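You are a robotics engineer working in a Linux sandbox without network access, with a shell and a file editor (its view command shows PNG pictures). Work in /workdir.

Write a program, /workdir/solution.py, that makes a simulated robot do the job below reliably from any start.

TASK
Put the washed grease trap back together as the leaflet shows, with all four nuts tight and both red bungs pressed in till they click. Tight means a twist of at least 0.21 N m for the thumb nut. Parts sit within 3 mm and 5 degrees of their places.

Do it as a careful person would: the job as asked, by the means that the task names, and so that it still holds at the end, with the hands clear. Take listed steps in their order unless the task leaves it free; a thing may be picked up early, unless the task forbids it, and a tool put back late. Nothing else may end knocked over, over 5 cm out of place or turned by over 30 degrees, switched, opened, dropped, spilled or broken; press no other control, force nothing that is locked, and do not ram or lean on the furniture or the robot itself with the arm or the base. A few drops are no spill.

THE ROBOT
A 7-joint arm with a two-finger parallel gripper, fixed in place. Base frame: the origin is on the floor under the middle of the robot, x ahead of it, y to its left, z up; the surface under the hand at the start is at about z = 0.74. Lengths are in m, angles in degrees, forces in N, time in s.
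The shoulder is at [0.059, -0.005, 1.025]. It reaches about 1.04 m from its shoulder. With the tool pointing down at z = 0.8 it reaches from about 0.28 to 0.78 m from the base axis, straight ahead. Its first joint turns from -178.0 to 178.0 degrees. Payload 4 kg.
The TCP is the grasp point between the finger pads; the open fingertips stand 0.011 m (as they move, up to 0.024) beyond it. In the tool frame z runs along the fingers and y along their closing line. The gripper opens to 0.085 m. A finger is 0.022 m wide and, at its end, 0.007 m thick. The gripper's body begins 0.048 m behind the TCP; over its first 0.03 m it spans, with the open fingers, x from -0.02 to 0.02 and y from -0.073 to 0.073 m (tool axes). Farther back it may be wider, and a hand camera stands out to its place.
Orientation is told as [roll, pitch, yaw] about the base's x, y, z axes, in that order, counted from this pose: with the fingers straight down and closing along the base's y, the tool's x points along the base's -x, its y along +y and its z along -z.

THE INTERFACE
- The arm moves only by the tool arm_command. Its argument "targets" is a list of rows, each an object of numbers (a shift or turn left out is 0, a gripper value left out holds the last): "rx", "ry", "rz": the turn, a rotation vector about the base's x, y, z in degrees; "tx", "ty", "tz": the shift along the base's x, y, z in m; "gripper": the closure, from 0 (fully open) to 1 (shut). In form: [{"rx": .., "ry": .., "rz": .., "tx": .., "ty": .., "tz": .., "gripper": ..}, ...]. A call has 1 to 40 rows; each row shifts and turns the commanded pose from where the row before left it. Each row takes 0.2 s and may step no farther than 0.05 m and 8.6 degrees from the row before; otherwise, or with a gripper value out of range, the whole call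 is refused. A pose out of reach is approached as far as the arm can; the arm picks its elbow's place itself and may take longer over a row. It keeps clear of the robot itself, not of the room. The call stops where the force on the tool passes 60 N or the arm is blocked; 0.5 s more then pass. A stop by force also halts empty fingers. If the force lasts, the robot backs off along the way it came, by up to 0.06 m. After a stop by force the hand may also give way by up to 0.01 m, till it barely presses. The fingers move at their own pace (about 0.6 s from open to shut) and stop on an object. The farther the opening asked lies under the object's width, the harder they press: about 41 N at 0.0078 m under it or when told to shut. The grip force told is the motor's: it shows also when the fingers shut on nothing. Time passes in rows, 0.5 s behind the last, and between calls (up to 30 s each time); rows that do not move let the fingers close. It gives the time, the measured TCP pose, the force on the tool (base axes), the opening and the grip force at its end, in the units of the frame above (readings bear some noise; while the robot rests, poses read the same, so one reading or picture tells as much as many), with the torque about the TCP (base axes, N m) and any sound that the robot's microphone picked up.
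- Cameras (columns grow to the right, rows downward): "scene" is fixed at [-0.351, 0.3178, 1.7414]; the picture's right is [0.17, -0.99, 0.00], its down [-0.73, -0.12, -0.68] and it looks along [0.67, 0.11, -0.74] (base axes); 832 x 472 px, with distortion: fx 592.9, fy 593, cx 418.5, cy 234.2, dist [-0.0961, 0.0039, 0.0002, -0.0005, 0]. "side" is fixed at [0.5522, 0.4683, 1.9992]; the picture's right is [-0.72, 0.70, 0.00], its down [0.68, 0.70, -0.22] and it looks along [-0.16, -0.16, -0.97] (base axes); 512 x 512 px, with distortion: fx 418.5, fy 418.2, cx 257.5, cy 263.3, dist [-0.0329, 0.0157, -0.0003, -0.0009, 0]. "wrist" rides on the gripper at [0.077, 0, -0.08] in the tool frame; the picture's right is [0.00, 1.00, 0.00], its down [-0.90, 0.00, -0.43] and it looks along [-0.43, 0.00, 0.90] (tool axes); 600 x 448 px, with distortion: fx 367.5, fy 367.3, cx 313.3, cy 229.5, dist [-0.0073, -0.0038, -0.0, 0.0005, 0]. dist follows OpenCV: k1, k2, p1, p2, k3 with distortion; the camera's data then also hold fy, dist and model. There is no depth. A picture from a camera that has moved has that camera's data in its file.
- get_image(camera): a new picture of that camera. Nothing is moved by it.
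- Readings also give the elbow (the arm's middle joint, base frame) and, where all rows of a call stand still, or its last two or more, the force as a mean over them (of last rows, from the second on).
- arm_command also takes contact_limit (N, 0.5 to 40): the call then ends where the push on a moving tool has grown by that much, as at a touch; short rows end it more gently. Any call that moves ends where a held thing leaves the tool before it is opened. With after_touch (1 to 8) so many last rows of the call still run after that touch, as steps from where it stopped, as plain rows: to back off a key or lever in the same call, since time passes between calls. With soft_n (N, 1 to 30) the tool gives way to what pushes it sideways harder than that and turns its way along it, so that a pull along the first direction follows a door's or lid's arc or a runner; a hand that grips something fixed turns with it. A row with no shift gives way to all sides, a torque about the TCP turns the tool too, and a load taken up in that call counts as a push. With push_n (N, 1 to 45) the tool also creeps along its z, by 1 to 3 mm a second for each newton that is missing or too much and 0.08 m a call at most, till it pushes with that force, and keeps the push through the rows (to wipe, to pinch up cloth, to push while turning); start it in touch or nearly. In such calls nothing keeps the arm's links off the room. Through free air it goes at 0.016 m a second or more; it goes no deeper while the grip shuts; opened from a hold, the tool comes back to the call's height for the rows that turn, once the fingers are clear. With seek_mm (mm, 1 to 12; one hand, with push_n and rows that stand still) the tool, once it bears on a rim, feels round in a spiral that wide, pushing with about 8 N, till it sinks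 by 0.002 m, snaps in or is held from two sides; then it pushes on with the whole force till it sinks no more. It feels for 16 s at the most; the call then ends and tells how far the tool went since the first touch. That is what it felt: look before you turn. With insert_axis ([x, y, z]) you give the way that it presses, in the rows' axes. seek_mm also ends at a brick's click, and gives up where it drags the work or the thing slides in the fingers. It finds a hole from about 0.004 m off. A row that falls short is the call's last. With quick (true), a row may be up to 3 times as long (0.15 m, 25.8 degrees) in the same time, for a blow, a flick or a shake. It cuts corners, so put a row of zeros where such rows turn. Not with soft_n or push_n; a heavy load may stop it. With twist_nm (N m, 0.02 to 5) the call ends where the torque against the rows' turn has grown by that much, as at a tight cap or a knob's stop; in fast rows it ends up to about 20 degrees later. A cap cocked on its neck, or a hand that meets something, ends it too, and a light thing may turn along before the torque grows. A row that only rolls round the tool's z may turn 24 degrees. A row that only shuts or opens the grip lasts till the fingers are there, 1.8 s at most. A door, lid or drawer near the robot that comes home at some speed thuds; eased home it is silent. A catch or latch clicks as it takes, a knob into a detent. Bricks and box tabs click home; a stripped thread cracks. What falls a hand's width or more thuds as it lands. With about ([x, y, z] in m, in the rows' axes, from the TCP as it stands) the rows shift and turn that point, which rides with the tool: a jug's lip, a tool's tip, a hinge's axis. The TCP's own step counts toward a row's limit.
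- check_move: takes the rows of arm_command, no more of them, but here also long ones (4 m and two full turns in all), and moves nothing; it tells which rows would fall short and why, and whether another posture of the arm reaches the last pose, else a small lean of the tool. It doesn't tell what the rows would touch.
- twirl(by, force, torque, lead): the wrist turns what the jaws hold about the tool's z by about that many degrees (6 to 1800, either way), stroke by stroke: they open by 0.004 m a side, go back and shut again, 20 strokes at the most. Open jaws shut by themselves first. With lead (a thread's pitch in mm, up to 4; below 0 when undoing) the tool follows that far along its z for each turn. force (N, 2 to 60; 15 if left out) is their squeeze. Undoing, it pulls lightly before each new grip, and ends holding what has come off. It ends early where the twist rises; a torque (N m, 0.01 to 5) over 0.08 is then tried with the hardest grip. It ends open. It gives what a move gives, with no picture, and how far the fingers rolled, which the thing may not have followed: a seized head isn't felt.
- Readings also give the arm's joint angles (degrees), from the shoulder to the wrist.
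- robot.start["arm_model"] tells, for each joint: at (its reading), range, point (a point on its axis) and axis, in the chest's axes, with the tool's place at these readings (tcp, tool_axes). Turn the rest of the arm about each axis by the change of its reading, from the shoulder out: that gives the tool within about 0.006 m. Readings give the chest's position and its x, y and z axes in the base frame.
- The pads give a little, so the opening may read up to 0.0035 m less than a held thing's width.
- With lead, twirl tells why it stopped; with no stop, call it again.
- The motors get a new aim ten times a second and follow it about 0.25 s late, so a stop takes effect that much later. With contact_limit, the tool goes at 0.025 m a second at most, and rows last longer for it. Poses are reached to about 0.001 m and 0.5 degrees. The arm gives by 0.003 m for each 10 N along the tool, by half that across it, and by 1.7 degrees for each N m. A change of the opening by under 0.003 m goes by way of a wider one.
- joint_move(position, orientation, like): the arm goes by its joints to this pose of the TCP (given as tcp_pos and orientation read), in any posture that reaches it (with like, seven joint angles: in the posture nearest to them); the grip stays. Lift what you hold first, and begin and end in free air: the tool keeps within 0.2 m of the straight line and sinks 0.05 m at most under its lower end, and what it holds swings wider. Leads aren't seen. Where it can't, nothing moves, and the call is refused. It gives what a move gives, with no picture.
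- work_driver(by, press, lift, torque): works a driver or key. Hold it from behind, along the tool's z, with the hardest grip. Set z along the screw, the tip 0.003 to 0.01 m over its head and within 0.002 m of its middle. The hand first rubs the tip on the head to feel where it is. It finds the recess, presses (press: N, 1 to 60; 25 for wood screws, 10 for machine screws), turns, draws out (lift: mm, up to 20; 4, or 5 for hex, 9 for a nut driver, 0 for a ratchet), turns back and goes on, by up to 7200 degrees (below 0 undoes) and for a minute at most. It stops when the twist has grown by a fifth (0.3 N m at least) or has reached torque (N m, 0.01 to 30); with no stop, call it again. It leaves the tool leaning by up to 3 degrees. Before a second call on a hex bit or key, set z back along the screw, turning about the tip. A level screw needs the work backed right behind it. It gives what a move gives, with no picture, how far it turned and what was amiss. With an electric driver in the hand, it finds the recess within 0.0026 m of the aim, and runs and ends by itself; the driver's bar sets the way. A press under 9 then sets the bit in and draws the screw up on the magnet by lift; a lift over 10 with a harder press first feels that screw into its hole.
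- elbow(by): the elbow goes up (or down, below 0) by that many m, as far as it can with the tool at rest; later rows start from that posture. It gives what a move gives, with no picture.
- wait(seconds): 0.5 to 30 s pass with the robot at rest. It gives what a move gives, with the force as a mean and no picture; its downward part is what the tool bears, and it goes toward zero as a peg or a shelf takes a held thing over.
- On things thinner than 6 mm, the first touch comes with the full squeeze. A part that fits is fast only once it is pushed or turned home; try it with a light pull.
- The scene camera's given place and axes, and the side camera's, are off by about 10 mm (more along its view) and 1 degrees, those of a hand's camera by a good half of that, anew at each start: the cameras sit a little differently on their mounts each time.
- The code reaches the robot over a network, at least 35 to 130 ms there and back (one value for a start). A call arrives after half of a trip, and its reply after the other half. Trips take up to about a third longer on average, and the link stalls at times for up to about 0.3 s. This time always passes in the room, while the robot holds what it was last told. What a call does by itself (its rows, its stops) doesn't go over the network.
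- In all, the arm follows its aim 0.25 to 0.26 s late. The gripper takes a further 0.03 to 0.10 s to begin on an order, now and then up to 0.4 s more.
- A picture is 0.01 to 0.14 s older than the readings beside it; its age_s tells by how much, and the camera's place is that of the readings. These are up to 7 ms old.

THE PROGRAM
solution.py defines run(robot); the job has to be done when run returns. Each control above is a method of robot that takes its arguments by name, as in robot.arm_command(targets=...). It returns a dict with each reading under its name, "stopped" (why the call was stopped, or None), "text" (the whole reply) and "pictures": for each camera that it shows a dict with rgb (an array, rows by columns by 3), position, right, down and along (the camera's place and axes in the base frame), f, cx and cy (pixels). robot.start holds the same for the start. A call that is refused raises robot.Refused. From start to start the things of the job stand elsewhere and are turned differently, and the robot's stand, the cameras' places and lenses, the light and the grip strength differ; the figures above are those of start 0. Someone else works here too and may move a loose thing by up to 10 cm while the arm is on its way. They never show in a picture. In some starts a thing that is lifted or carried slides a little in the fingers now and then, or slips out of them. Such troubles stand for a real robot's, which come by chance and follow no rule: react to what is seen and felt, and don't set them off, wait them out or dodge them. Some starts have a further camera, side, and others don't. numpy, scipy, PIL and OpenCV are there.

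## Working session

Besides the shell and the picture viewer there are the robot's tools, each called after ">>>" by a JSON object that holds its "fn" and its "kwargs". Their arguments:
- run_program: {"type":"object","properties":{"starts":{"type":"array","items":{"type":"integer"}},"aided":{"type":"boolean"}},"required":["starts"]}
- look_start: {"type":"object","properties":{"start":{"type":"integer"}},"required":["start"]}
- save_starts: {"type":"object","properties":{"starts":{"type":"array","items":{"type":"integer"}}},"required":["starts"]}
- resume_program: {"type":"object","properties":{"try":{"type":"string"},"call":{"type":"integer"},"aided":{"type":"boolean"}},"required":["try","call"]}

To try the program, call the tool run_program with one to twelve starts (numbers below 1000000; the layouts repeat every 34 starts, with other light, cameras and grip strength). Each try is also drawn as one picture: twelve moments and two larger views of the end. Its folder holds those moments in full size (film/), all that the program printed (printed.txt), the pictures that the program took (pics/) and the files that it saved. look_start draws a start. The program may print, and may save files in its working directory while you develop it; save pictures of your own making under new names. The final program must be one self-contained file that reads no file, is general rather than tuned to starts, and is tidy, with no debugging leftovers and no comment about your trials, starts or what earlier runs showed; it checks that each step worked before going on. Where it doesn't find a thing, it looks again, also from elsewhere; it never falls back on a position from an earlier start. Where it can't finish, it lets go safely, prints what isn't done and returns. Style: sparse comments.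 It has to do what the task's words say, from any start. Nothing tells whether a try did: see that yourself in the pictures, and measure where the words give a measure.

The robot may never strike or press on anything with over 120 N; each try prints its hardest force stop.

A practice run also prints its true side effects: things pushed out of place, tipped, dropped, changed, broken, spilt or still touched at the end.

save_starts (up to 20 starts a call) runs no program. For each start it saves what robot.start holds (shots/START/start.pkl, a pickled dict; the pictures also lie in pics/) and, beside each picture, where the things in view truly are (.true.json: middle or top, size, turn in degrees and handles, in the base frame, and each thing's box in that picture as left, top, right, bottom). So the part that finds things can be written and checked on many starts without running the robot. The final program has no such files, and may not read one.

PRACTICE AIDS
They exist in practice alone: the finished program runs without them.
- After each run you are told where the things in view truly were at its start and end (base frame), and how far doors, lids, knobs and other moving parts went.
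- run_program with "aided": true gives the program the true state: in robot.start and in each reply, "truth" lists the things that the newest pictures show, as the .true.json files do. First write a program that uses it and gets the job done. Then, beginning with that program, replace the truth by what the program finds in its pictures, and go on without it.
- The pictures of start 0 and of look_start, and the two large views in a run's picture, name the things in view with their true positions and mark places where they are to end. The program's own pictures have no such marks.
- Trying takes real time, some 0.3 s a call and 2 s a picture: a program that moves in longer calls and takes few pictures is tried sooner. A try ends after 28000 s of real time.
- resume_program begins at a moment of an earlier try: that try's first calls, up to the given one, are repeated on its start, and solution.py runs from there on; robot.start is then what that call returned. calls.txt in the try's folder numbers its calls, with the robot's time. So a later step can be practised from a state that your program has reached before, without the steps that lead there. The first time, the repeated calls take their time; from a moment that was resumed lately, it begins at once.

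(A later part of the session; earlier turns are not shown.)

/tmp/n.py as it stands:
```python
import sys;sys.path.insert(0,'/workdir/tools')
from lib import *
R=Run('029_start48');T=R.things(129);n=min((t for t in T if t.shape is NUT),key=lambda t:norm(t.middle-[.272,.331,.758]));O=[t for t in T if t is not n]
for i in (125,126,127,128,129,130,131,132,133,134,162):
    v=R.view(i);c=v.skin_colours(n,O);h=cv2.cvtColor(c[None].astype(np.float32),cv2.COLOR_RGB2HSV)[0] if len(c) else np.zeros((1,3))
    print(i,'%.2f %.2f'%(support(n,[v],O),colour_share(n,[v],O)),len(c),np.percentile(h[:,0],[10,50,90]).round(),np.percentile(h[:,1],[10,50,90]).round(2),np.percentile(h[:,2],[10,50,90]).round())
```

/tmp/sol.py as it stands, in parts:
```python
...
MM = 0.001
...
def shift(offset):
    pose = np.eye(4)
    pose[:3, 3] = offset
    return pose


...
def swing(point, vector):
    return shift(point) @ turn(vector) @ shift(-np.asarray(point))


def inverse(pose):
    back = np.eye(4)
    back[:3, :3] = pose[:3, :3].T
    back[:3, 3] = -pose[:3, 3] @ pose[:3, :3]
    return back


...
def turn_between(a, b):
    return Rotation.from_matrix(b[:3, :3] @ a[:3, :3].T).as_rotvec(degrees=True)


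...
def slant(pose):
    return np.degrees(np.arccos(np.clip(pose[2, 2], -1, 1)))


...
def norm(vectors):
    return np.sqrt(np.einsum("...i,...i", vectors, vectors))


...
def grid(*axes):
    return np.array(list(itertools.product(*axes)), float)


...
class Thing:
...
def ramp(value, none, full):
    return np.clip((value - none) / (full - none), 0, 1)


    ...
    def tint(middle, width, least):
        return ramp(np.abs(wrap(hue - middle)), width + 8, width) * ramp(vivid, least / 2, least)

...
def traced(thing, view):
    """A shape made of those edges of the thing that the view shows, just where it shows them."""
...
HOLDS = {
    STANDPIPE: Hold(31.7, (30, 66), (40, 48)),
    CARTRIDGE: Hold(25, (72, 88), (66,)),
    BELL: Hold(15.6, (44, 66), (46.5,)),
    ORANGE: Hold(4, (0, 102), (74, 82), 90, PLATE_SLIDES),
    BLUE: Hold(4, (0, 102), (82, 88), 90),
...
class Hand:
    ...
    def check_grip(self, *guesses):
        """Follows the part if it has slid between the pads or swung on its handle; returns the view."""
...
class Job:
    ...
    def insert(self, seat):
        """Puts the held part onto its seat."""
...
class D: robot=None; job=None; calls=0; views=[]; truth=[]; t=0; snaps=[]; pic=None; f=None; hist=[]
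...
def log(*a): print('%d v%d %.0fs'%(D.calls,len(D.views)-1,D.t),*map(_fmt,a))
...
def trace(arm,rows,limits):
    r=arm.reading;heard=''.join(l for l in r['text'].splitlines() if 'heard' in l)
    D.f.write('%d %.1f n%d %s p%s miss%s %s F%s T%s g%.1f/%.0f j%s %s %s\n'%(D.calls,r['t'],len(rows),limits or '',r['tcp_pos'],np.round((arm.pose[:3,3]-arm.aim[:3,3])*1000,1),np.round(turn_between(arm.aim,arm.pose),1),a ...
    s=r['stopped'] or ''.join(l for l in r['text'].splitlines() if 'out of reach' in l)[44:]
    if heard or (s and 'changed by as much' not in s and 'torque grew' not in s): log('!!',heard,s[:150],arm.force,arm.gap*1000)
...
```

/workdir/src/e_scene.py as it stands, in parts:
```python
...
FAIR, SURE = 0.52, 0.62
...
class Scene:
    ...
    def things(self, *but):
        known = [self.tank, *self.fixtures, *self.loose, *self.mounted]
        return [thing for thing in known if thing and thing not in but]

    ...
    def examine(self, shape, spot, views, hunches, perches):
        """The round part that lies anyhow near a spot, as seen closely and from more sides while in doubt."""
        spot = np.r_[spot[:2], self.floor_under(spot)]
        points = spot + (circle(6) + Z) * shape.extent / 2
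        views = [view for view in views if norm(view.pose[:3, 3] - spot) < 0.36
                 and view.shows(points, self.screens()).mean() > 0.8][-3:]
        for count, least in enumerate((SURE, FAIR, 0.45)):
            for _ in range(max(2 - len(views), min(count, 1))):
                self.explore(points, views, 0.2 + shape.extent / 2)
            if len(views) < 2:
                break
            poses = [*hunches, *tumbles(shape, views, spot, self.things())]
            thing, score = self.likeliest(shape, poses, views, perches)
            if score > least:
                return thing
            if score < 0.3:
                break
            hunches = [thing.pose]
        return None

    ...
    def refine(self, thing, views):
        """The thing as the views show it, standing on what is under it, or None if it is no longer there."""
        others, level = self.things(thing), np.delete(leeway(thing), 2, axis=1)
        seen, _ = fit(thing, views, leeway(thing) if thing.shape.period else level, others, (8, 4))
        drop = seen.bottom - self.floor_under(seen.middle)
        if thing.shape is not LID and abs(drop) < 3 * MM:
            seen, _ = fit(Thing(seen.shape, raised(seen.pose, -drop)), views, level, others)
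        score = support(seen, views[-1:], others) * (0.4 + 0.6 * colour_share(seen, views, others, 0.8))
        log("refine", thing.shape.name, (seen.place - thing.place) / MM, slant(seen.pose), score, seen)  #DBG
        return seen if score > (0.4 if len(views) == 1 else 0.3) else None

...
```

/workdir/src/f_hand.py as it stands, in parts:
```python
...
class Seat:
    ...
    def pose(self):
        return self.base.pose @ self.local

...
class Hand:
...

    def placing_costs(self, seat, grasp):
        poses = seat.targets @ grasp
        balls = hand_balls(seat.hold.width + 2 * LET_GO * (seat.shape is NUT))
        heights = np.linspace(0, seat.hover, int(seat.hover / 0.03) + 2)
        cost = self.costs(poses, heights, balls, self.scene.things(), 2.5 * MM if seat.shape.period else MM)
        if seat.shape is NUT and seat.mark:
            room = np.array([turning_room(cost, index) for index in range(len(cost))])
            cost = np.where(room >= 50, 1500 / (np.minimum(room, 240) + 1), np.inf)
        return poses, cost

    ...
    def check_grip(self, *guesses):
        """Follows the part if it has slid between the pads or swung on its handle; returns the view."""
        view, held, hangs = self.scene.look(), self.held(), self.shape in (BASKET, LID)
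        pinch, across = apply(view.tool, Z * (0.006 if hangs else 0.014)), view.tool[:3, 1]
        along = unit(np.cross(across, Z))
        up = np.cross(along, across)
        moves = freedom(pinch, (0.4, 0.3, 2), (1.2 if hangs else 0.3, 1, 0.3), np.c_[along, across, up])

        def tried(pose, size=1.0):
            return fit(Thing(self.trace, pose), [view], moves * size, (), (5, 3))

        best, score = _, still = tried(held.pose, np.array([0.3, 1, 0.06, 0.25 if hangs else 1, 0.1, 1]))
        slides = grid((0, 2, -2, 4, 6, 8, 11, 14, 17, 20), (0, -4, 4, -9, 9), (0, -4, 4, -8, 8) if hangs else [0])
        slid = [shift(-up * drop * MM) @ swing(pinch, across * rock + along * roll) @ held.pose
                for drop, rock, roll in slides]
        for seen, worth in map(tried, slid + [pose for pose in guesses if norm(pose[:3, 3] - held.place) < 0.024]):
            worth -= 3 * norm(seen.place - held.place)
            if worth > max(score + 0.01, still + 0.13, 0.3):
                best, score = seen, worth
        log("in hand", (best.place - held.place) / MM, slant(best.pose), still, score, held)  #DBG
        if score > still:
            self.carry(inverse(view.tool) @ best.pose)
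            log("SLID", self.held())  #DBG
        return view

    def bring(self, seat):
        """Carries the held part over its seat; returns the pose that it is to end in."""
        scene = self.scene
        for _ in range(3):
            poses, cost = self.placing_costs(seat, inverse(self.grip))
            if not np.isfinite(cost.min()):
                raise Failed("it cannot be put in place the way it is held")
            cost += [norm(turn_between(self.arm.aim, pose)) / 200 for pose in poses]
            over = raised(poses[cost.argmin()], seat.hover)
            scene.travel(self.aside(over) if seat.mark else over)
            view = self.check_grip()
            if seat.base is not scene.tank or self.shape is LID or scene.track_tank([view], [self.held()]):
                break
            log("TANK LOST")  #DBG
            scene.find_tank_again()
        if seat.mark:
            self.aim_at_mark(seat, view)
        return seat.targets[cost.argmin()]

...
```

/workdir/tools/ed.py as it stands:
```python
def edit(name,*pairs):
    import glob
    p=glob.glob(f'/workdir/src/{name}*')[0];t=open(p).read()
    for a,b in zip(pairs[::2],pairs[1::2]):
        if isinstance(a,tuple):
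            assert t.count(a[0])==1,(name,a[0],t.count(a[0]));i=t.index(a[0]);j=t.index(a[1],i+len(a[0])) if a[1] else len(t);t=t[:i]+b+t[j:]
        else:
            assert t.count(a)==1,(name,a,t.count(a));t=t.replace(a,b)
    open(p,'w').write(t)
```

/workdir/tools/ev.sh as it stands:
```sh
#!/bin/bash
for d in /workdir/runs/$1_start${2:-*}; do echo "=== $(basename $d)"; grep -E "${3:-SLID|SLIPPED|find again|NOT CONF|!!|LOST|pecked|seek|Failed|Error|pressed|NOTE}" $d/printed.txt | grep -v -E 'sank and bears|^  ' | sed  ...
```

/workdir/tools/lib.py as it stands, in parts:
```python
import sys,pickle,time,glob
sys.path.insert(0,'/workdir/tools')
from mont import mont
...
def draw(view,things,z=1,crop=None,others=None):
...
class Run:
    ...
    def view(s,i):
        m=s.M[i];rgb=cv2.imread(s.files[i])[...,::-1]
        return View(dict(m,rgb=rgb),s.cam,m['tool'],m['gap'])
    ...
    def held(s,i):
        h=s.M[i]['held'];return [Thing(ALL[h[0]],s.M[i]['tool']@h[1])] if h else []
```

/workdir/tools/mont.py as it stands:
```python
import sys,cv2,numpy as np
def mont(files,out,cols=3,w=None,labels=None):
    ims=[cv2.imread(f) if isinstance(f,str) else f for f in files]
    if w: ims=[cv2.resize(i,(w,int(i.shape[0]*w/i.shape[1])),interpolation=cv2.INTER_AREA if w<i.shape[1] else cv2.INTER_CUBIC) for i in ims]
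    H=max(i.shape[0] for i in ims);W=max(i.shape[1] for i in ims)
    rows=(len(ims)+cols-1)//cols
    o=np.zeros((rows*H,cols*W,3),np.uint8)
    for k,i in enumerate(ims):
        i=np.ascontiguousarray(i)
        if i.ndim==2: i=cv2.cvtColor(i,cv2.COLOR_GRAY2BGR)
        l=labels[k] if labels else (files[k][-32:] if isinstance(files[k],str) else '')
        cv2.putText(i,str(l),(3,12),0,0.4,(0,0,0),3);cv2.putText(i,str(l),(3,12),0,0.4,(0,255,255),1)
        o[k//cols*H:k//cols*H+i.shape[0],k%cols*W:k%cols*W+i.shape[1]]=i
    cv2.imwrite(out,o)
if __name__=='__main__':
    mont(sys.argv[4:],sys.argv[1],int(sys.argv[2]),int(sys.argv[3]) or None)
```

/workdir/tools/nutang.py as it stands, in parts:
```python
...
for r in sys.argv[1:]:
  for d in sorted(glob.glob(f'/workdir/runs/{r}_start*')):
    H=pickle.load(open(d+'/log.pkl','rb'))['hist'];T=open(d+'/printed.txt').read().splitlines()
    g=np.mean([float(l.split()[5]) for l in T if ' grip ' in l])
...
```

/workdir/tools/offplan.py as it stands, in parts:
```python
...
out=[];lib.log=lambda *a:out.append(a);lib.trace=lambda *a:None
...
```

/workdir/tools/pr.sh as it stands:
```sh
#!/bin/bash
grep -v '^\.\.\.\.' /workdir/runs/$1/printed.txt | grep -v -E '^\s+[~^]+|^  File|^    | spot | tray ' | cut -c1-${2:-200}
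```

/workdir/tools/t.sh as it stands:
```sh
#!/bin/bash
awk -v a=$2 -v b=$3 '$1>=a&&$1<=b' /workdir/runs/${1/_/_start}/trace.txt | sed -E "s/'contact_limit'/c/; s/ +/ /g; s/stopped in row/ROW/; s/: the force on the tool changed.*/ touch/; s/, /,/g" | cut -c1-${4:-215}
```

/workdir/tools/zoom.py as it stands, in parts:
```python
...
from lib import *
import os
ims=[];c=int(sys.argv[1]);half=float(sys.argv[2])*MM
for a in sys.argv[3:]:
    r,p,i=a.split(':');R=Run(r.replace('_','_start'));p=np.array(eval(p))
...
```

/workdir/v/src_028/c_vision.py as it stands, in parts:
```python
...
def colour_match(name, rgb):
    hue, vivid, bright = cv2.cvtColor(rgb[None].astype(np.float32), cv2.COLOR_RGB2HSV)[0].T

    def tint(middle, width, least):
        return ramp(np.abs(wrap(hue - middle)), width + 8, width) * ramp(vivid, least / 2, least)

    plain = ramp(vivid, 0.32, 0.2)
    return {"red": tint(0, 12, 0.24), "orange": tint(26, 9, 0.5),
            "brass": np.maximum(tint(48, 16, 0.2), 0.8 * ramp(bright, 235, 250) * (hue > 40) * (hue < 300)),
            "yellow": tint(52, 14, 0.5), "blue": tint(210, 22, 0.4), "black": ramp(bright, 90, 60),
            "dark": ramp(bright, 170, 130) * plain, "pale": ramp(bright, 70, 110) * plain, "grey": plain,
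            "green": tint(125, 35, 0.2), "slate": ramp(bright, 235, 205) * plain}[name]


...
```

```bash
cd /workdir; export OMP_NUM_THREADS=1 OPENBLAS_NUM_THREADS=1; ls tools; cat > tools/offgrip.py <<'E'
# offgrip.py RUNS : replays check_grip on the logged views where the part had truly moved in the hand
import sys;sys.path.insert(0,'/workdir/tools')
import lib
from lib import *
lib.log=lambda *a:None
import re
def terr(th,truth):
    c=[t for t in truth if th.shape.name.split()[0] in t['name'].split()]
    if not c: return None
    t=min(c,key=lambda t:norm(th.middle-t['centre']));return (th.middle-t['centre'])*1000,t['tilt']
class S: pass
for d in sorted(sum((glob.glob(f'/workdir/runs/{r}_start*') for r in sys.argv[1:]),[])):
    R=Run(d.split('/')[-1]);ids=sorted({int(m) for m in re.findall(r' v(\d+) \d+s in hand',open(d+'/printed.txt').read())})
    for i in ids:
        if not R.M[i]['held']: continue
        h=R.held(i)[0];e=terr(h,R.M[i]['truth'])
        if e is None or not 2.5<norm(e[0])<40: continue
        k=i
        while R.M[k-1]['held']: k-=1
        if k<i-1 and not np.allclose(R.M[k]['held'][1],R.M[i]['held'][1],atol=.002): continue
        v=R.view(i);H=Hand.__new__(Hand);H.scene=S();H.scene.look=lambda:v;H.arm=S();H.arm.pose=v.tool;H.arm.asked_gap=0;H.shape=h.shape;H.hold=HOLDS[h.shape];H.grip=R.M[i]['held'][1]
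        H.trace=traced(R.held(k)[0],R.view(k));H.check_grip();n=H.held()
        print(d[14:].replace('start',''),i,h.shape.name,np.round(e[0],1),'t',e[1],'->',np.round(terr(n,R.M[i]['truth'])[0],1),round(slant(n.pose),1),'BAD'*bool(norm(terr(n,R.M[i]['truth'])[0])>2.5))
E
python3 tools/offgrip.py 020 021 024 029
```

```text
base0.py
base1.py
build.py
ed.py
ev.sh
exp_drop.py
lib.py
lint.py
meas.py
mk.py
mont.py
moved.py
nutang.py
offcase.py
offplan.py
offsurvey.py
offtip.py
op.sh
plan.py
pr.sh
reach.py
res.py
show.py
slides.py
smoke.py
t.sh
tab.py
world.py
zoom.py
020_16 52 basket [-0.2 -0.7  7.1] t 1 -> [-0.2  0.5  0.4] 0.9 
020_17 15 standpipe [ 0.9 -1.3  4.1] t 0 -> [ 0.9 -1.3  4.1] 0.4 BAD
020_17 16 standpipe [ 1.5 -2.1  4.6] t 0 -> [ 1.5 -2.1  4.6] 0.1 BAD
020_17 17 standpipe [ 1.1 -1.4  4.2] t 0 -> [ 1.1 -1.4  4.2] 0.1 BAD
020_17 18 standpipe [ 1.2 -1.2  4.2] t 0 -> [ 1.2 -1.2  4.2] 0.1 BAD
020_17 19 standpipe [ 1.3 -1.2  4.2] t 0 -> [ 1.3 -1.2  4.2] 0.1 BAD
020_7 15 standpipe [0.2 0.4 4.1] t 0 -> [0.1 0.3 0.7] 0.4 
021_21 29 bell [0.2 0.5 5.4] t 0 -> [0.1 0.4 0.8] 0.2 
021_25 69 collar [ 0.2  0.4 -2.7] t 1 -> [-0.3 -0.3  0.5] 3.7 
021_27 30 bell [-1.3  2.1  8. ] t 0 -> [-0.7  1.5  1.2] 2.7 
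021_30 47 black baffle [ 0.2 -0.5  4.2] t 0 -> [ 0.2 -0.5  4.2] 0.1 BAD
021_30 48 black baffle [ 0.4 -0.7  4. ] t 0 -> [ 0.4 -0.7  4. ] 0.2 BAD
021_30 67 collar [ 0.3 -0.8 -2.8] t 0 -> [ 0.2 -0.8 -0.3] 0.2 
021_31 40 blue baffle [-0.7  0.9  7.1] t 0 -> [-0.3  0.9  1. ] 0.5 
021_31 54 basket [-4.4 -2.   3.2] t 4 -> [-1.1 -0.8  1.1] 3.5 
021_32 32 bell [ 1.2 -0.9  6.7] t 0 -> [ 0.9 -0.7 -4.1] 2.0 BAD
021_32 82 collar [-0.8  0.1 -2.9] t 0 -> [-0.8  0.1 -0.6] 0.3 
021_9 34 orange baffle [-0.5 -0.2 17.2] t 1 -> [ 0.1  0.4 -1.9] 0.8 
021_9 60 lid [ 1.  -0.4  4. ] t 3 -> [ 0.3 -0.1 -0.1] 2.7 
024_70 34 orange baffle [-0.2  0.1  7.2] t 0 -> [-0.2  0.1  7.2] 0.2 BAD
024_70 35 orange baffle [-0.5 -0.5  6.3] t 0 -> [-0.5 -0.5  6.3] 0.1 BAD
024_70 36 orange baffle [-0.4 -0.2  7. ] t 0 -> [-0.4 -0.2  7. ] 0.2 BAD
024_70 37 orange baffle [-0.5 -0.3  7. ] t 0 -> [-0.5 -0.3  7. ] 0.3 BAD
024_70 38 orange baffle [-0.4 -0.3  6.9] t 0 -> [-0.4 -0.3  6.9] 0.3 BAD
024_70 39 orange baffle [-0.3 -0.3  6.9] t 0 -> [-0.3 -0.3  6.9] 0.3 BAD
024_70 40 orange baffle [-0.1 -0.2  6.9] t 0 -> [-0.1 -0.2  6.9] 0.2 BAD
024_70 65 lid [-1.6 -0.8  3.6] t 1 -> [-1.  -0.  -0.1] 0.9 
024_71 15 standpipe [-0.6 -0.1  2.6] t 0 -> [-0.8 -0.   0.4] 0.3 
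024_81 34 orange baffle [-0.4 -0.1  6.5] t 2 -> [-0.7  0.3  2.8] 2.4 BAD
024_81 45 blue baffle [ 0.1 -0.2  3.9] t 0 -> [ 0.2 -0.2  0.5] 0.2 
024_94 40 blue baffle [-0.9 -0.   7.6] t 0 -> [-0.6  0.   1.1] 0.2 
024_94 54 basket [-2.1  1.5  4.3] t 4 -> [-1.2  1.2  3.5] 1.1 BAD
029_40 58 lid [-2.3 -2.1  4.2] t 2 -> [-0.4 -0.3 -0.4] 0.5 
029_41 23 cartridge [0.2 0.2 2.5] t 0 -> [ 0.1  0.4 -0. ] 0.4 
029_41 43 blue baffle [-1.  -1.   3.5] t 0 -> [-1.  -1.   3.5] 0.2 BAD
029_41 44 blue baffle [-1.2 -0.9  3.6] t 0 -> [-1.2 -0.9  3.6] 0.3 BAD
029_41 45 blue baffle [-0.8 -0.7  4.2] t 1 -> [-0.8 -0.7  4.2] 0.4 BAD
029_41 46 blue baffle [-0.7 -0.1  3.6] t 1 -> [-0.7 -0.1  3.6] 0.3 BAD
029_41 47 blue baffle [-0.7 -0.2  3.7] t 1 -> [-0.7 -0.2  3.7] 0.3 BAD
029_41 48 blue baffle [-0.8 -0.3  3.7] t 1 -> [-0.8 -0.3  3.7] 0.3 BAD
029_41 49 blue baffle [-0.7 -0.4  3.7] t 1 -> [-2.5 -3.8 -0.9] 4.2 BAD
029_42 28 bell [ 1.  -0.7  4.3] t 0 -> [ 0.8 -0.6 -0.3] 0.1 
029_42 46 black baffle [-0.4  0.2  5.9] t 1 -> [-0.4  0.2  5.9] 0.2 BAD
029_42 47 black baffle [-0.  -0.4  6.1] t 1 -> [-0.  -0.4  6.1] 0.1 BAD
029_42 48 black baffle [-0.   0.3  5.7] t 1 -> [-0.   0.3  5.7] 0.2 BAD
029_42 49 black baffle [0.5 0.9 5.7] t 1 -> [0.5 0.9 5.7] 0.3 BAD
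029_42 50 black baffle [0.2 1.  5.8] t 1 -> [0.2 1.  5.8] 0.3 BAD
029_42 51 black baffle [0.3 0.9 5.8] t 1 -> [0.3 0.9 5.8] 0.3 BAD
029_42 52 black baffle [0.3 0.9 5.8] t 1 -> [0.3 0.9 5.8] 0.3 BAD
029_43 33 orange baffle [-0.6 -0.4  7.7] t 1 -> [-3.7 -2.   5.5] 4.6 BAD
029_44 109 nut [ 0.7 -1.3  2. ] t 0 -> [ 0.6 -1.2 -0.1] 0.4 
029_45 60 basket [-0.7  0.4  3.4] t 0 -> [-0.7  0.4  3.4] 0.3 BAD
029_45 61 basket [-0.4  0.9  3.4] t 0 -> [-0.4  0.9  3.4] 0.2 BAD
029_45 62 basket [-0.5  1.1  3.4] t 0 -> [-0.5  1.1  3.4] 0.3 BAD
029_45 63 basket [-0.3  0.9  3.5] t 0 -> [-0.3  0.9  3.5] 0.3 BAD
029_45 64 basket [-0.2  0.6  3.4] t 0 -> [-0.2  0.6  3.4] 0.3 BAD
029_45 71 lid [-0.1  0.7  3.6] t 0 -> [0.2 0.8 0.6] 0.1 
029_47 15 standpipe [ 1.5  2.  -0.5] t 1 -> [3.5 4.8 0.6] 10.6 BAD
029_50 56 basket [-0.4 -0.3  2.8] t 1 -> [-0.4 -0.3  2.8] 0.4 BAD
029_50 57 basket [-0.8 -0.4  2.9] t 0 -> [-0.8 -0.4  2.9] 0.1 BAD
```

```bash
cd /workdir; export OMP_NUM_THREADS=1 OPENBLAS_NUM_THREADS=1; cat > /tmp/g.py <<'E'
import sys;sys.path.insert(0,'/workdir/tools')
from lib import *
rows=[]
for r,k,i in (('029_start43',32,33),('024_start70',33,34),('029_start42',45,46),('029_start41',42,43)):
    R=Run(r);a,b=R.view(k),R.view(i);tr=traced(R.held(k)[0],a)
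    rows.append(np.vstack([cv2.resize(draw(v,[Thing(tr,R.held(j)[0].pose)]),None,fx=.62,fy=.62,interpolation=cv2.INTER_AREA) for v,j in((a,k),(b,i))]))
cv2.imwrite('v/a.png',np.hstack(rows))
E
python3 /tmp/g.py; tools/pr.sh 029_start47 | awk '$1>=20 && $1<=60' | cut -c1-150 | grep -v spot | head -20
```

```text
23 v10 44s gauge 0.777 [0.684 0.272] [0.507 0.494 0.74] [2.55 10.3 5.08]
23 v10 44s bench [0.789 0.694 0.542] [0.278 0.213 0.74] 45
23 v10 44s leaflet [0.658 0.329 0.733 0.798 0.752 0.346]
23 v10 44s ===== standpipe
23 v10 44s chosen 3.46 tilt -16 [2.62 0.000 65.5] 49.7 [0.57 0.024 0.776] 0.000
25 v11 73s refine standpipe [-0.156 -0.327 1.81] 0.000 0.677 <err -0.6 0.1 0.4 t0>
27 v12 75s refine standpipe [0.058 -0.039 0.000] 0.000 0.659 <err -0.6 0.1 0.4 t0>
29 v13 77s refine standpipe [0.025 0.054 0.000] 0.000 0.738 <err -0.5 0.2 0.4 t0>
32 v14 80s grip 31.1 40.5 39 <err 0.1 -0.4 0.4 t0>
36 v15 90s in hand [5.31 7.84 1.67] 10.6 0.135 0.422 <err 1.5 2.0 -0.5 t1>
36 v15 90s SLID <err 3.5 4.8 0.6 t1>
36 v15 90s track [-0.094 -0.512] 0.649 0.808 0.673
44 v16 102s in hand [-1.93 -3.05 4] 3.32 0.375 0.576 <err 3.4 4.6 -1.1 t9>
44 v16 102s SLID <err 2.7 3.5 2.9 t9>
44 v16 102s caught at 18.5 19.5 [0.8 0.4 0.2] <err 2.7 3.5 2.9 t9>
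```

View /workdir/v/a.png

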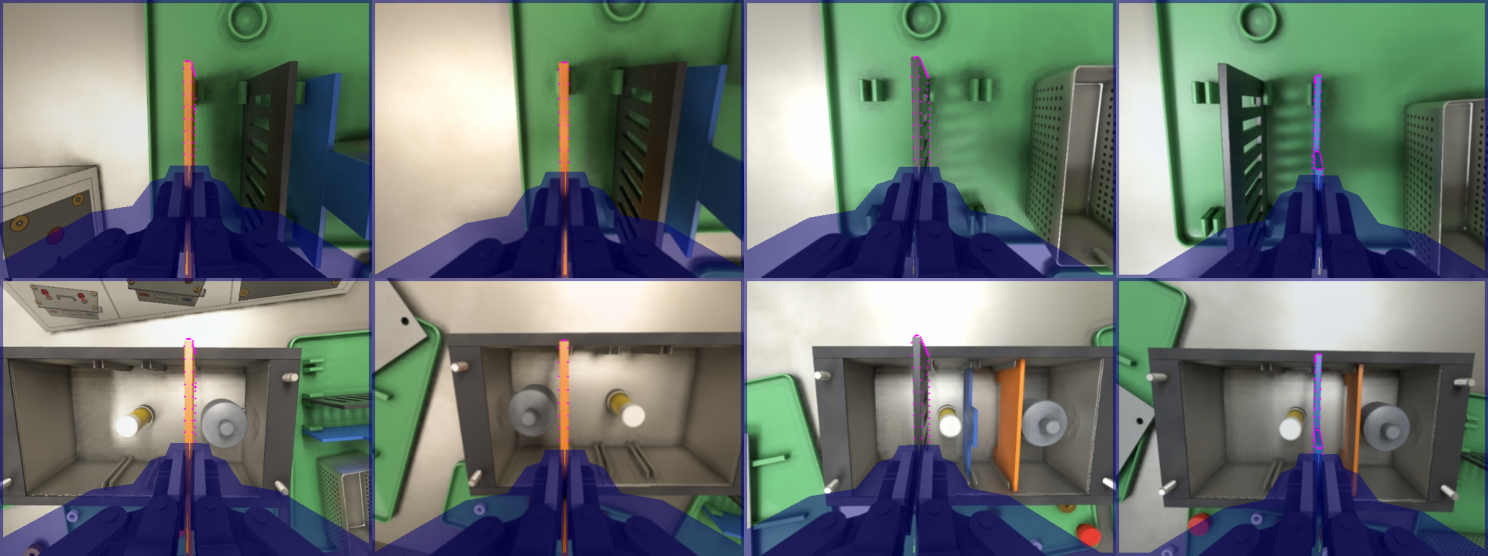

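```bash
cd /workdir; export OMP_NUM_THREADS=1 OPENBLAS_NUM_THREADS=1; sed -i "s/for r,k,i in .*:/for r,k,i in (('029_start47',14,15),('020_start17',14,15),('021_start32',31,32),('029_start45',59,60)):/" /tmp/g.py; python3 /tmp/g.py; tools/t.sh 029_47 29 37 | cut -c1-170;  tools/pr.sh 029_start47 | awk '$1>=44 && $1<=100' | cut -c1-150 | head -12
```

```text
30 78.7 n3 {c: 4} p[0.5671,0.0232,0.8095] miss[-0.2 0.5 -0.3] [-0.1 0.1 0. ] F[0.16 0.09 0.11] T[0.01,-0.02,-0.03] g50.1/0 j[-11 38 -12 107 -7 24 44] 
31 80.2 n1 p[0.5671,0.0232,0.8097] miss[-0.1 0.3 0. ] [ 0. -0. 0.] F[ 0.21 -0.14 0.16] T[-0.01,0.0,0.01] g31.1/40 j[-11 38 -12 107 -7 24 44] 
33 81.5 n1 {c: 9} p[0.567,0.0232,0.8214] miss[-0.2 0.3 -0.3] [-0. 0.1 0. ] F[ 0.2 -0.9 0.1] T[0.01,-0.02,-0.01] g31.1/40 j[-11 36 -12 106 -7 26 44] 
34 82.7 n3 p[0.569,0.0238,0.8615] miss[ 1.8 0.9 -0.2] [-0. 0.1 0. ] F[ 0. -0.3 -0.6] T[-0.01,0.02,-0.01] g31.1/40 j[-11 32 -11 104 -7 32 43] 
35 90.0 n33 p[0.5551,0.5659,0.9348] miss[ 0.5 -1.2 0.1] [ 0.1 -0.1 -0.2] F[-0.26 -0.01 -0.28] T[0.01,-0.01,0.04] g30.8/39 j[ 45 58 -11 36 8 70 6] 
37 91.7 n3 {c: 4} p[0.5532,0.5658,0.924] miss[ 0.2 -0.2 -1. ] [0.1 0.2 0.2] F[-0.45 0.08 0.29] T[0.0,-0.01,-0.01] g30.8/39 j[48 68 -9 13 8 90 7] 
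44 v16 102s in hand [-1.93 -3.05 4] 3.32 0.375 0.576 <err 3.4 4.6 -1.1 t9>
44 v16 102s SLID <err 2.7 3.5 2.9 t9>
44 v16 102s caught at 18.5 19.5 [0.8 0.4 0.2] <err 2.7 3.5 2.9 t9>
73 v16 138s pecked in [2.2 3.34 0.000] [0.000 0.000 0.000]
75 v17 140s in hand [0.001 -0.001 -0.003] 0.186 0.368 0.368 <err 2.9 3.8 3.8 t5>
75 v17 140s caught at 4.4 4.45 [-0.4 0.000 0.8] <err 2.9 3.8 3.8 t5>
77 v18 141s in hand [-0.022 0.009 0.002] 0.183 0.366 0.366 <err 2.9 3.8 3.8 t5>
77 v18 141s caught at 4.4 4.45 [0.7 -0.1 1.1] <err 2.9 3.8 3.8 t5>
79 v19 143s in hand [0.033 -0.012 -0.011] 0.186 0.366 0.366 <err 2.9 3.8 3.8 t5>
79 v19 143s caught at 4.4 4.45 [-0.2 -0.4 0.2] <err 2.9 3.8 3.8 t5>
81 v20 144s in hand [-0.004 0.014 -0.009] 0.184 0.368 0.368 <err 2.9 3.8 3.8 t5>
81 v20 144s caught at 4.4 4.45 [0.000 -0.5 1.4] <err 2.9 3.8 3.8 t5>
```

View /workdir/v/a.png

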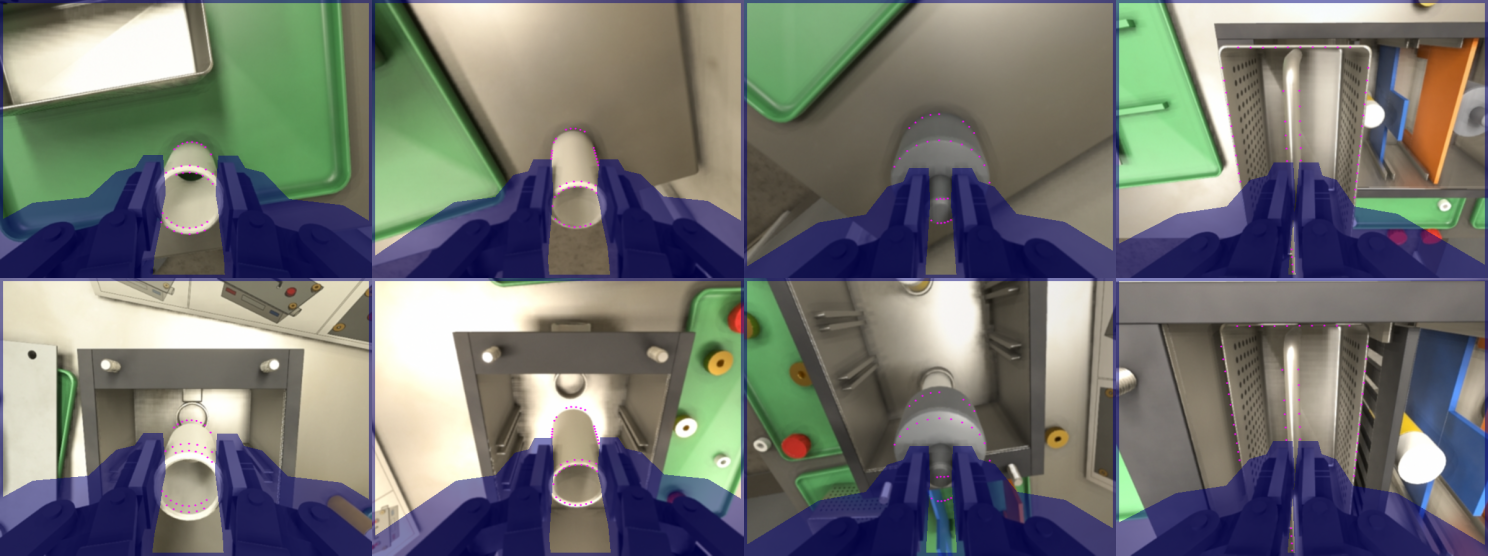

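```bash
cd /workdir; export OMP_NUM_THREADS=1 OPENBLAS_NUM_THREADS=1; cat > /tmp/e.py <<'E'
import sys;sys.path.insert(0,'/workdir/tools')
from ed import edit
edit('f_',('        slides = grid((0, 2, -2,','            if worth > max(score'),'''        drops = (0, 2, -2, 4, 6, 8, 11, 14, 17, 20)
        slides = [*grid(drops, (-2.5, 2.5, -5, 5), [0], [0]),
                  *grid(drops, [0], (0, -4, 4, -9, 9), (0, -4, 4, -8, 8) if hangs else [0])]
        slid = [shift((along * side - up * drop) * MM) @ swing(pinch, across * rock + along * roll) @ held.pose
                for drop, side, rock, roll in slides]
        for seen, worth in map(tried, slid + [pose for pose in guesses if norm(pose[:3, 3] - held.place) < 0.024]):
            worth -= 3 * norm(seen.place - held.place) + 12 * abs(along @ (seen.place - held.place)) * (not hangs)
''',
'''    def placing_costs(self, seat, grasp):''','''    def placing_costs(self, seat, grasp, lenience=MM):''',
'''self.scene.things(), 2.5 * MM if seat.shape.period else MM)''','''self.scene.things(), lenience + 1.5 * MM * bool(seat.shape.period))''',
'''self.placing_costs(seat, inverse(self.grip))''','''self.placing_costs(seat, inverse(self.grip), 1.8 * MM)''')
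edit('c_','''            "brass": np.maximum(tint(48, 16, 0.2), 0.8 * ramp(bright, 235, 250) * (hue > 40) * (hue < 300)),''',
'''            "brass": np.max([tint(48, 16, 0.2), tint(65, 35, 0.5), glare], axis=0),''',
'''    plain = ramp(vivid, 0.32, 0.2)''','''    plain, glare = ramp(vivid, 0.32, 0.2), 0.8 * ramp(bright, 235, 250) * (hue > 40) * (hue < 300)''')
edit('e_','(SURE, FAIR, 0.45)','(SURE, FAIR, 0.38)','''(0.4 if len(views) == 1 else 0.3)''','''(0.4 if len(views) == 1 and slant(seen.pose) < 20 else 0.3)''')
E
python3 /tmp/e.py; sed -n '/def check_grip/,/return view/p' src/f_hand.py | tail -16; sed -i 's/if e is None or not 2.5<norm(e\[0\])<40: continue/if e is None or norm(e[0])>40: continue/; s/^        print(d\[14:\]/        if norm(n.middle-h.middle)>.001: print(d[14:]/' tools/offgrip.py; (python3 tools/offgrip.py 020 021 > /tmp/o1 & python3 tools/offgrip.py 024 029 >/tmp/o2; wait); cat /tmp/o1 /tmp/o2
```

```text
        best, score = _, still = tried(held.pose, np.array([0.3, 1, 0.06, 0.25 if hangs else 1, 0.1, 1]))
        drops = (0, 2, -2, 4, 6, 8, 11, 14, 17, 20)
        slides = [*grid(drops, (-2.5, 2.5, -5, 5), [0], [0]),
                  *grid(drops, [0], (0, -4, 4, -9, 9), (0, -4, 4, -8, 8) if hangs else [0])]
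        slid = [shift((along * side - up * drop) * MM) @ swing(pinch, across * rock + along * roll) @ held.pose
                for drop, side, rock, roll in slides]
        for seen, worth in map(tried, slid + [pose for pose in guesses if norm(pose[:3, 3] - held.place) < 0.024]):
            worth -= 3 * norm(seen.place - held.place) + 12 * abs(along @ (seen.place - held.place)) * (not hangs)
            if worth > max(score + 0.01, still + 0.13, 0.3):
                best, score = seen, worth
        log("in hand", (best.place - held.place) / MM, slant(best.pose), still, score, held)  #DBG
        if score > still:
            self.carry(inverse(view.tool) @ best.pose)
            log("SLID", self.held())  #DBG
        return view
020_12 85 collar [ 0.4 -0.1  0.6] t 0 -> [0.3 0.1 1.7] 0.3 
020_14 53 basket [ 0.7 -1.4  0.3] t 2 -> [ 0.3 -0.   1.4] 1.3 
020_16 52 basket [-0.2 -0.7  7.1] t 1 -> [-0.1  0.5 -0. ] 0.9 
020_16 84 collar [-0.4 -0.3 -2.3] t 0 -> [-0.4 -0.2 -0.2] 0.2 
020_17 101 nut [ 0.  -0.1 -0.3] t 1 -> [ 1.8 -1.5 -2.1] 0.1 BAD
020_19 74 collar [-0.5  0.  -2.2] t 1 -> [-0.6 -0.2  0.1] 0.2 
020_7 15 standpipe [0.2 0.4 4.1] t 0 -> [0.1 0.3 0.7] 0.4 
021_20 89 collar [-0.1  0.2 -1.5] t 15 -> [-0.8 -0.5 -1.7] 9.2 
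021_21 29 bell [0.2 0.5 5.4] t 0 -> [0.1 0.4 0.8] 0.2 
021_21 68 collar [-0.1 -0.  -2.5] t 0 -> [ 0.1 -0.1 -0.2] 0.2 
021_25 69 collar [ 0.2  0.4 -2.7] t 1 -> [-0.3 -0.3  0.5] 3.7 
021_25 98 nut [ 0.2  0.2 -0.5] t 0 -> [ 0.4 -0.   0.6] 0.1 
021_27 30 bell [-1.3  2.1  8. ] t 0 -> [-1.2  2.2  0.7] 0.1 BAD
021_27 61 lid [ 0.5 -0.1  2.4] t 2 -> [ 0.2 -0.1  0.4] 2.0 
021_30 67 collar [ 0.3 -0.8 -2.8] t 0 -> [ 0.2 -0.8 -0.3] 0.2 
021_31 40 blue baffle [-0.7  0.9  7.1] t 0 -> [-0.3  0.9  1. ] 0.5 
021_31 54 basket [-4.4 -2.   3.2] t 4 -> [-1.1 -0.8  1.1] 3.5 
021_32 32 bell [ 1.2 -0.9  6.7] t 0 -> [ 1.4 -1.5 -5.8] 2.0 BAD
021_32 82 collar [-0.8  0.1 -2.9] t 0 -> [-0.8  0.1 -0.6] 0.3 
021_9 34 orange baffle [-0.5 -0.2 17.2] t 1 -> [ 0.4  0.7 -4.5] 0.8 BAD
021_9 60 lid [ 1.  -0.4  4. ] t 3 -> [ 0.3 -0.1 -0.1] 2.7 
024_68 31 bell [ 0.5 -0.6 -0.4] t 0 -> [ 0.3 -0.3 -1.6] 0.6 
024_68 68 collar [-0.6  0.5 -0.6] t 0 -> [-0.7  0.7  0.5] 0.0 
024_69 67 collar [-0.4  0.2  0.4] t 0 -> [-0.5  0.1 -0.6] 0.2 
024_69 85 collar [0.6 0.2 0. ] t 0 -> [-1.2 -1.1 -2.1] 0.2 BAD
024_70 28 bell [-0.1  0.6  0.1] t 0 -> [-0.2 -1.  -3.6] 3.9 BAD
024_70 65 lid [-1.6 -0.8  3.6] t 1 -> [-1.  -0.  -0.1] 0.9 
024_71 15 standpipe [-0.6 -0.1  2.6] t 0 -> [-0.8 -0.   0.4] 0.3 
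024_78 27 bell [ 0.1 -0.2  2.1] t 0 -> [ 0.  -0.1 -0.9] 0.0 
024_78 75 collar [0.2 0.3 0.7] t 4 -> [-0.5 -1.1 -2. ] 9.3 
024_81 34 orange baffle [-0.4 -0.1  6.5] t 2 -> [-2.3  1.2  7. ] 2.3 BAD
024_81 45 blue baffle [ 0.1 -0.2  3.9] t 0 -> [ 0.2 -0.2  0.5] 0.2 
024_81 89 collar [-0.9 -0.7  0. ] t 1 -> [-1.5 -1.4 -2.7] 8.4 BAD
024_81 96 collar [-0.9  0.1  0.8] t 0 -> [-1.3 -0.9 -3.4] 8.7 BAD
024_90 22 cartridge [-0.6  0.2  0.4] t 0 -> [-0.4  0.3 -0.6] 0.2 
024_94 40 blue baffle [-0.9 -0.   7.6] t 0 -> [-0.6  0.   1.1] 0.2 
024_94 54 basket [-2.1  1.5  4.3] t 4 -> [-1.2  1.2  3.5] 1.1 BAD
029_40 15 standpipe [-0.   0.1  0.7] t 2 -> [-1.9  2.2 -0.9] 1.6 BAD
029_40 58 lid [-2.3 -2.1  4.2] t 2 -> [-0.4 -0.3 -0.4] 0.5 
029_41 23 cartridge [0.2 0.2 2.5] t 0 -> [ 0.1  0.4 -0. ] 0.4 
029_41 62 basket [-0.8 -1.2 -0.3] t 0 -> [-0.4 -0.2 -0.8] 0.7 
029_42 28 bell [ 1.  -0.7  4.3] t 0 -> [ 0.8 -0.6 -0.3] 0.1 
029_44 82 collar [-0.5 -0.6 -1.4] t 0 -> [-0.5 -0.6 -0.2] 0.3 
029_44 109 nut [ 0.7 -1.3  2. ] t 0 -> [ 0.6 -1.2 -0.1] 0.4 
029_45 71 lid [-0.1  0.7  3.6] t 0 -> [0.2 0.8 0.6] 0.1 
029_47 15 standpipe [ 1.5  2.  -0.5] t 1 -> [ 0.2 -0.2  1.3] 1.0 
```

```bash
cd /workdir; export OMP_NUM_THREADS=1 OPENBLAS_NUM_THREADS=1; python3 - <<'E'
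import re
s=open('tools/offgrip.py').read()
s=s.replace("lib.log=lambda *a:None","LG=[];lib.log=lambda *a:LG.append(a) if a[0]=='in hand' else 0").replace("round(slant(n.pose),1),","round(slant(n.pose),1),'%.2f %.2f n%d'%(*LG[-1][3:5],len(H.trace.edges)),")
s=s.replace("        if not R.M[i]['held']: continue","        if not R.M[i]['held'] or (ONLY and (d[14:].replace('start',''),str(i)) not in ONLY): continue").replace("class S: pass","import os\nONLY={tuple(l.split()[:2]) for l in open('v/gripcases.txt')} if os.environ.get('ONLY') else None\nclass S: pass")
open('tools/offgrip.py','w').write(s)
E
cat /tmp/o1 /tmp/o2 > v/gripcases.txt; printf "029_43 33\n029_41 49\n020_17 15\n" >> v/gripcases.txt; sed -i 's/ + 12 \* abs(along @ (seen.place - held.place)) \* (not hangs)/ + (0 if hangs else 0.008 * norm(turn_between(held.pose, seen.pose)) + 20 * abs(along @ (seen.place - held.place)))/' src/f_hand.py;  (ONLY=1 python3 tools/offgrip.py 020 021 > /tmp/o1 & ONLY=1 python3 tools/offgrip.py 024 029 >/tmp/o2; wait); cat /tmp/o1 /tmp/o2
```

```text
020_12 85 collar [ 0.4 -0.1  0.6] t 0 -> [0.3 0.1 1.7] 0.3 0.44 0.67 n37 
020_14 53 basket [ 0.7 -1.4  0.3] t 2 -> [ 0.3 -0.   1.4] 1.3 0.62 0.76 n51 
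020_16 52 basket [-0.2 -0.7  7.1] t 1 -> [-0.1  0.5 -0. ] 0.9 0.56 0.80 n44 
020_16 84 collar [-0.4 -0.3 -2.3] t 0 -> [-0.4 -0.2 -0.2] 0.2 0.16 0.76 n26 
020_19 74 collar [-0.5  0.  -2.2] t 1 -> [-0.6 -0.2  0.1] 0.2 0.14 0.80 n38 
020_7 15 standpipe [0.2 0.4 4.1] t 0 -> [0.1 0.3 0.7] 0.4 0.46 0.77 n53 
021_20 89 collar [-0.1  0.2 -1.5] t 15 -> [-0.8 -0.5 -1.7] 9.2 0.27 0.45 n24 
021_21 29 bell [0.2 0.5 5.4] t 0 -> [0.1 0.4 0.8] 0.2 0.24 0.67 n29 
021_21 68 collar [-0.1 -0.  -2.5] t 0 -> [ 0.1 -0.1 -0.2] 0.2 0.15 0.76 n33 
021_25 69 collar [ 0.2  0.4 -2.7] t 1 -> [0.2 0.2 1.3] 0.2 0.07 0.73 n36 
021_25 98 nut [ 0.2  0.2 -0.5] t 0 -> [ 0.4 -0.   0.6] 0.1 0.52 0.74 n36 
021_27 30 bell [-1.3  2.1  8. ] t 0 -> [-1.2  2.2  0.7] 0.1 0.22 0.51 n27 BAD
021_27 61 lid [ 0.5 -0.1  2.4] t 2 -> [ 0.2 -0.1  0.4] 2.0 0.66 0.84 n144 
021_30 67 collar [ 0.3 -0.8 -2.8] t 0 -> [ 0.2 -0.8 -0.3] 0.2 0.19 0.75 n35 
021_31 40 blue baffle [-0.7  0.9  7.1] t 0 -> [-0.3  0.9  1. ] 0.5 0.54 0.82 n53 
021_31 54 basket [-4.4 -2.   3.2] t 4 -> [-1.1 -0.8  1.1] 3.5 0.43 0.76 n35 
021_32 32 bell [ 1.2 -0.9  6.7] t 0 -> [ 1.4 -1.5 -5.8] 2.0 0.06 0.55 n30 BAD
021_32 82 collar [-0.8  0.1 -2.9] t 0 -> [-0.8  0.1 -0.6] 0.3 0.02 0.69 n29 
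021_9 34 orange baffle [-0.5 -0.2 17.2] t 1 -> [ 0.4  0.7 -4.5] 0.8 0.43 0.77 n54 BAD
021_9 60 lid [ 1.  -0.4  4. ] t 3 -> [ 0.3 -0.1 -0.1] 2.7 0.56 0.85 n144 
024_68 31 bell [ 0.5 -0.6 -0.4] t 0 -> [ 0.3 -0.3 -1.6] 0.6 0.37 0.62 n28 
024_68 68 collar [-0.6  0.5 -0.6] t 0 -> [-0.7  0.7  0.5] 0.0 0.31 0.65 n30 
024_69 67 collar [-0.4  0.2  0.4] t 0 -> [-0.5  0.1 -0.6] 0.2 0.60 0.74 n31 
024_69 85 collar [0.6 0.2 0. ] t 0 -> [ 0.4 -0.   1.6] 0.0 0.25 0.64 n35 
024_70 28 bell [-0.1  0.6  0.1] t 0 -> [-0.1  0.6 -5.1] 0.3 0.41 0.54 n24 BAD
024_70 65 lid [-1.6 -0.8  3.6] t 1 -> [-1.  -0.  -0.1] 0.9 0.42 0.80 n118 
024_71 15 standpipe [-0.6 -0.1  2.6] t 0 -> [-0.8 -0.   0.4] 0.3 0.53 0.83 n56 
024_78 27 bell [ 0.1 -0.2  2.1] t 0 -> [ 0.  -0.1 -0.9] 0.0 0.32 0.68 n27 
024_81 34 orange baffle [-0.4 -0.1  6.5] t 2 -> [-0.4  0.1  2. ] 2.3 0.47 0.67 n23 
024_81 45 blue baffle [ 0.1 -0.2  3.9] t 0 -> [ 0.2 -0.2  0.5] 0.2 0.56 0.82 n52 
024_81 96 collar [-0.9  0.1  0.8] t 0 -> [-0.6  0.3 -0.9] 0.3 0.36 0.64 n34 
024_90 22 cartridge [-0.6  0.2  0.4] t 0 -> [-0.4  0.3 -0.6] 0.2 0.68 0.81 n61 
024_94 40 blue baffle [-0.9 -0.   7.6] t 0 -> [-0.6  0.   1.1] 0.2 0.68 0.83 n73 
024_94 54 basket [-2.1  1.5  4.3] t 4 -> [-1.2  1.2  3.5] 1.1 0.59 0.78 n41 BAD
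029_40 15 standpipe [-0.   0.1  0.7] t 2 -> [-1.9  2.2 -0.9] 1.6 0.24 0.59 n37 BAD
029_40 58 lid [-2.3 -2.1  4.2] t 2 -> [-0.4 -0.3 -0.4] 0.5 0.43 0.66 n51 
029_41 23 cartridge [0.2 0.2 2.5] t 0 -> [ 0.1  0.4 -0. ] 0.4 0.44 0.72 n50 
029_41 62 basket [-0.8 -1.2 -0.3] t 0 -> [-0.4 -0.2 -0.8] 0.7 0.61 0.74 n49 
029_42 28 bell [ 1.  -0.7  4.3] t 0 -> [ 0.8 -0.6 -0.3] 0.1 0.37 0.70 n33 
029_44 82 collar [-0.5 -0.6 -1.4] t 0 -> [-0.5 -0.6 -0.2] 0.3 0.48 0.77 n35 
029_44 109 nut [ 0.7 -1.3  2. ] t 0 -> [ 0.6 -1.2 -0.1] 0.4 0.07 0.72 n29 
029_45 71 lid [-0.1  0.7  3.6] t 0 -> [0.2 0.8 0.6] 0.1 0.52 0.82 n128 
029_47 15 standpipe [ 1.5  2.  -0.5] t 1 -> [ 0.2 -0.2  1.3] 1.0 0.13 0.72 n39 
```

```bash
cd /workdir; export OMP_NUM_THREADS=1 OPENBLAS_NUM_THREADS=1; cat > /tmp/e.py <<'E'
import sys;sys.path.insert(0,'/workdir/tools')
from ed import edit
edit('f_',('        drops = (0, 2, -2,','            if worth > max(score'),'''        slide, roll = (0 * X, 4 * along) if hangs else (2.5 * along, 0 * X)
        slid = [shift((slide * side - up * drop) * MM) @ swing(pinch, across * rock + roll * side) @ held.pose
                for drop, rock, side in grid((0, 2, -2, 4, 6, 8, 11, 14, 17, 20), (0, -4, 4, -9, 9), (0, -1, 1, -2, 2))]
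        for seen, worth in map(tried, slid + [pose for pose in guesses if norm(pose[:3, 3] - held.place) < 0.024]):
            moved, turned = seen.place - held.place, norm(turn_between(held.pose, seen.pose))
            worth -= 3 * norm(moved) + (0 if hangs else 0.008 * turned + 20 * abs(along @ moved))
''')
edit('z_','''def log(*a): print('%d v%d %.0fs'%(D.calls,len(D.views)-1,D.t),*map(_fmt,a))''','''def log(*a): print('%d v%d %.0fs'%(D.calls,len(D.views)-1,D.t),*map(_fmt,a),file=D.out)''','hist=[]','hist=[]; out=None',"D.f=open('trace.txt','w');","D.f=open('trace.txt','w');D.out=open('log.txt','w');",
"print('.'*2600);log(","D.out.close();D.out=None;log(")
E
python3 /tmp/e.py; cat > tools/fin.sh <<'E'
#!/bin/bash
# merges log.txt into printed.txt and lists the events of a run
cd /workdir; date
for d in runs/$1_start*; do [ -f $d/log.txt ] && { cat $d/log.txt $d/printed.txt > /tmp/p.txt; rm -f $d/log.txt $d/printed.txt; cp /tmp/p.txt $d/printed.txt; }; done
tools/ev.sh $1 '*' 'NOT CONF|!!|LOST|Failed|Error|NOTE [^t]|Not |EXC' | grep -v "heard: snap" | cut -c1-150
E
chmod +x tools/fin.sh; ls -ld runs/029_start40 runs/029_start40/printed.txt; id -un; (ONLY=1 python3 tools/offgrip.py 020 021 > /tmp/o1 & ONLY=1 python3 tools/offgrip.py 024 029 >/tmp/o2; wait); cat /tmp/o1 /tmp/o2 | grep BAD; python3 /tmp/n.py | cut -c1-14 | tr '\n' ';'; python3 tools/offplan.py 5 | cut -c1-400
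```

```text
drwxr-xr-x 4 agent agent  4096 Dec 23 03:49 runs/029_start40
-rw-r--r-- 1 agent agent 27670 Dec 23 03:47 runs/029_start40/printed.txt
agent
021_27 30 bell [-1.3  2.1  8. ] t 0 -> [-1.2  2.2  0.7] 0.1 0.22 0.51 n27 BAD
021_32 32 bell [ 1.2 -0.9  6.7] t 0 -> [ 0.9 -0.7 -4.1] 2.0 0.06 0.55 n30 BAD
024_70 28 bell [-0.1  0.6  0.1] t 0 -> [-0.1  0.6 -5.1] 0.3 0.41 0.54 n24 BAD
024_94 54 basket [-2.1  1.5  4.3] t 4 -> [-1.2  1.2  3.5] 1.1 0.59 0.78 n41 BAD
029_40 15 standpipe [-0.   0.1  0.7] t 2 -> [-1.9  2.2 -0.9] 1.6 0.24 0.59 n37 BAD
125 0.48 1.00 ;126 0.53 1.00 ;127 0.51 0.87 ;128 0.53 1.00 ;129 0.56 1.00 ;130 0.57 0.80 ;131 0.50 1.00 ;132 0.50 1.00 ;133 0.51 0.99 ;134 0.57 0.89 ;162 0.41 0.98 ;5: sta7(-32) car4(-24) bel1(-8) ora23(-24) blu8(-16) bla8(-16) bas1 lid3(-15) col8 col17(-8) col21(8) col34D>14(-8) nut6 nut12(-8) nut31(-32) nut!THE HAND CANNOT  bun2 bun3 t204 [731 101  21 145]
```

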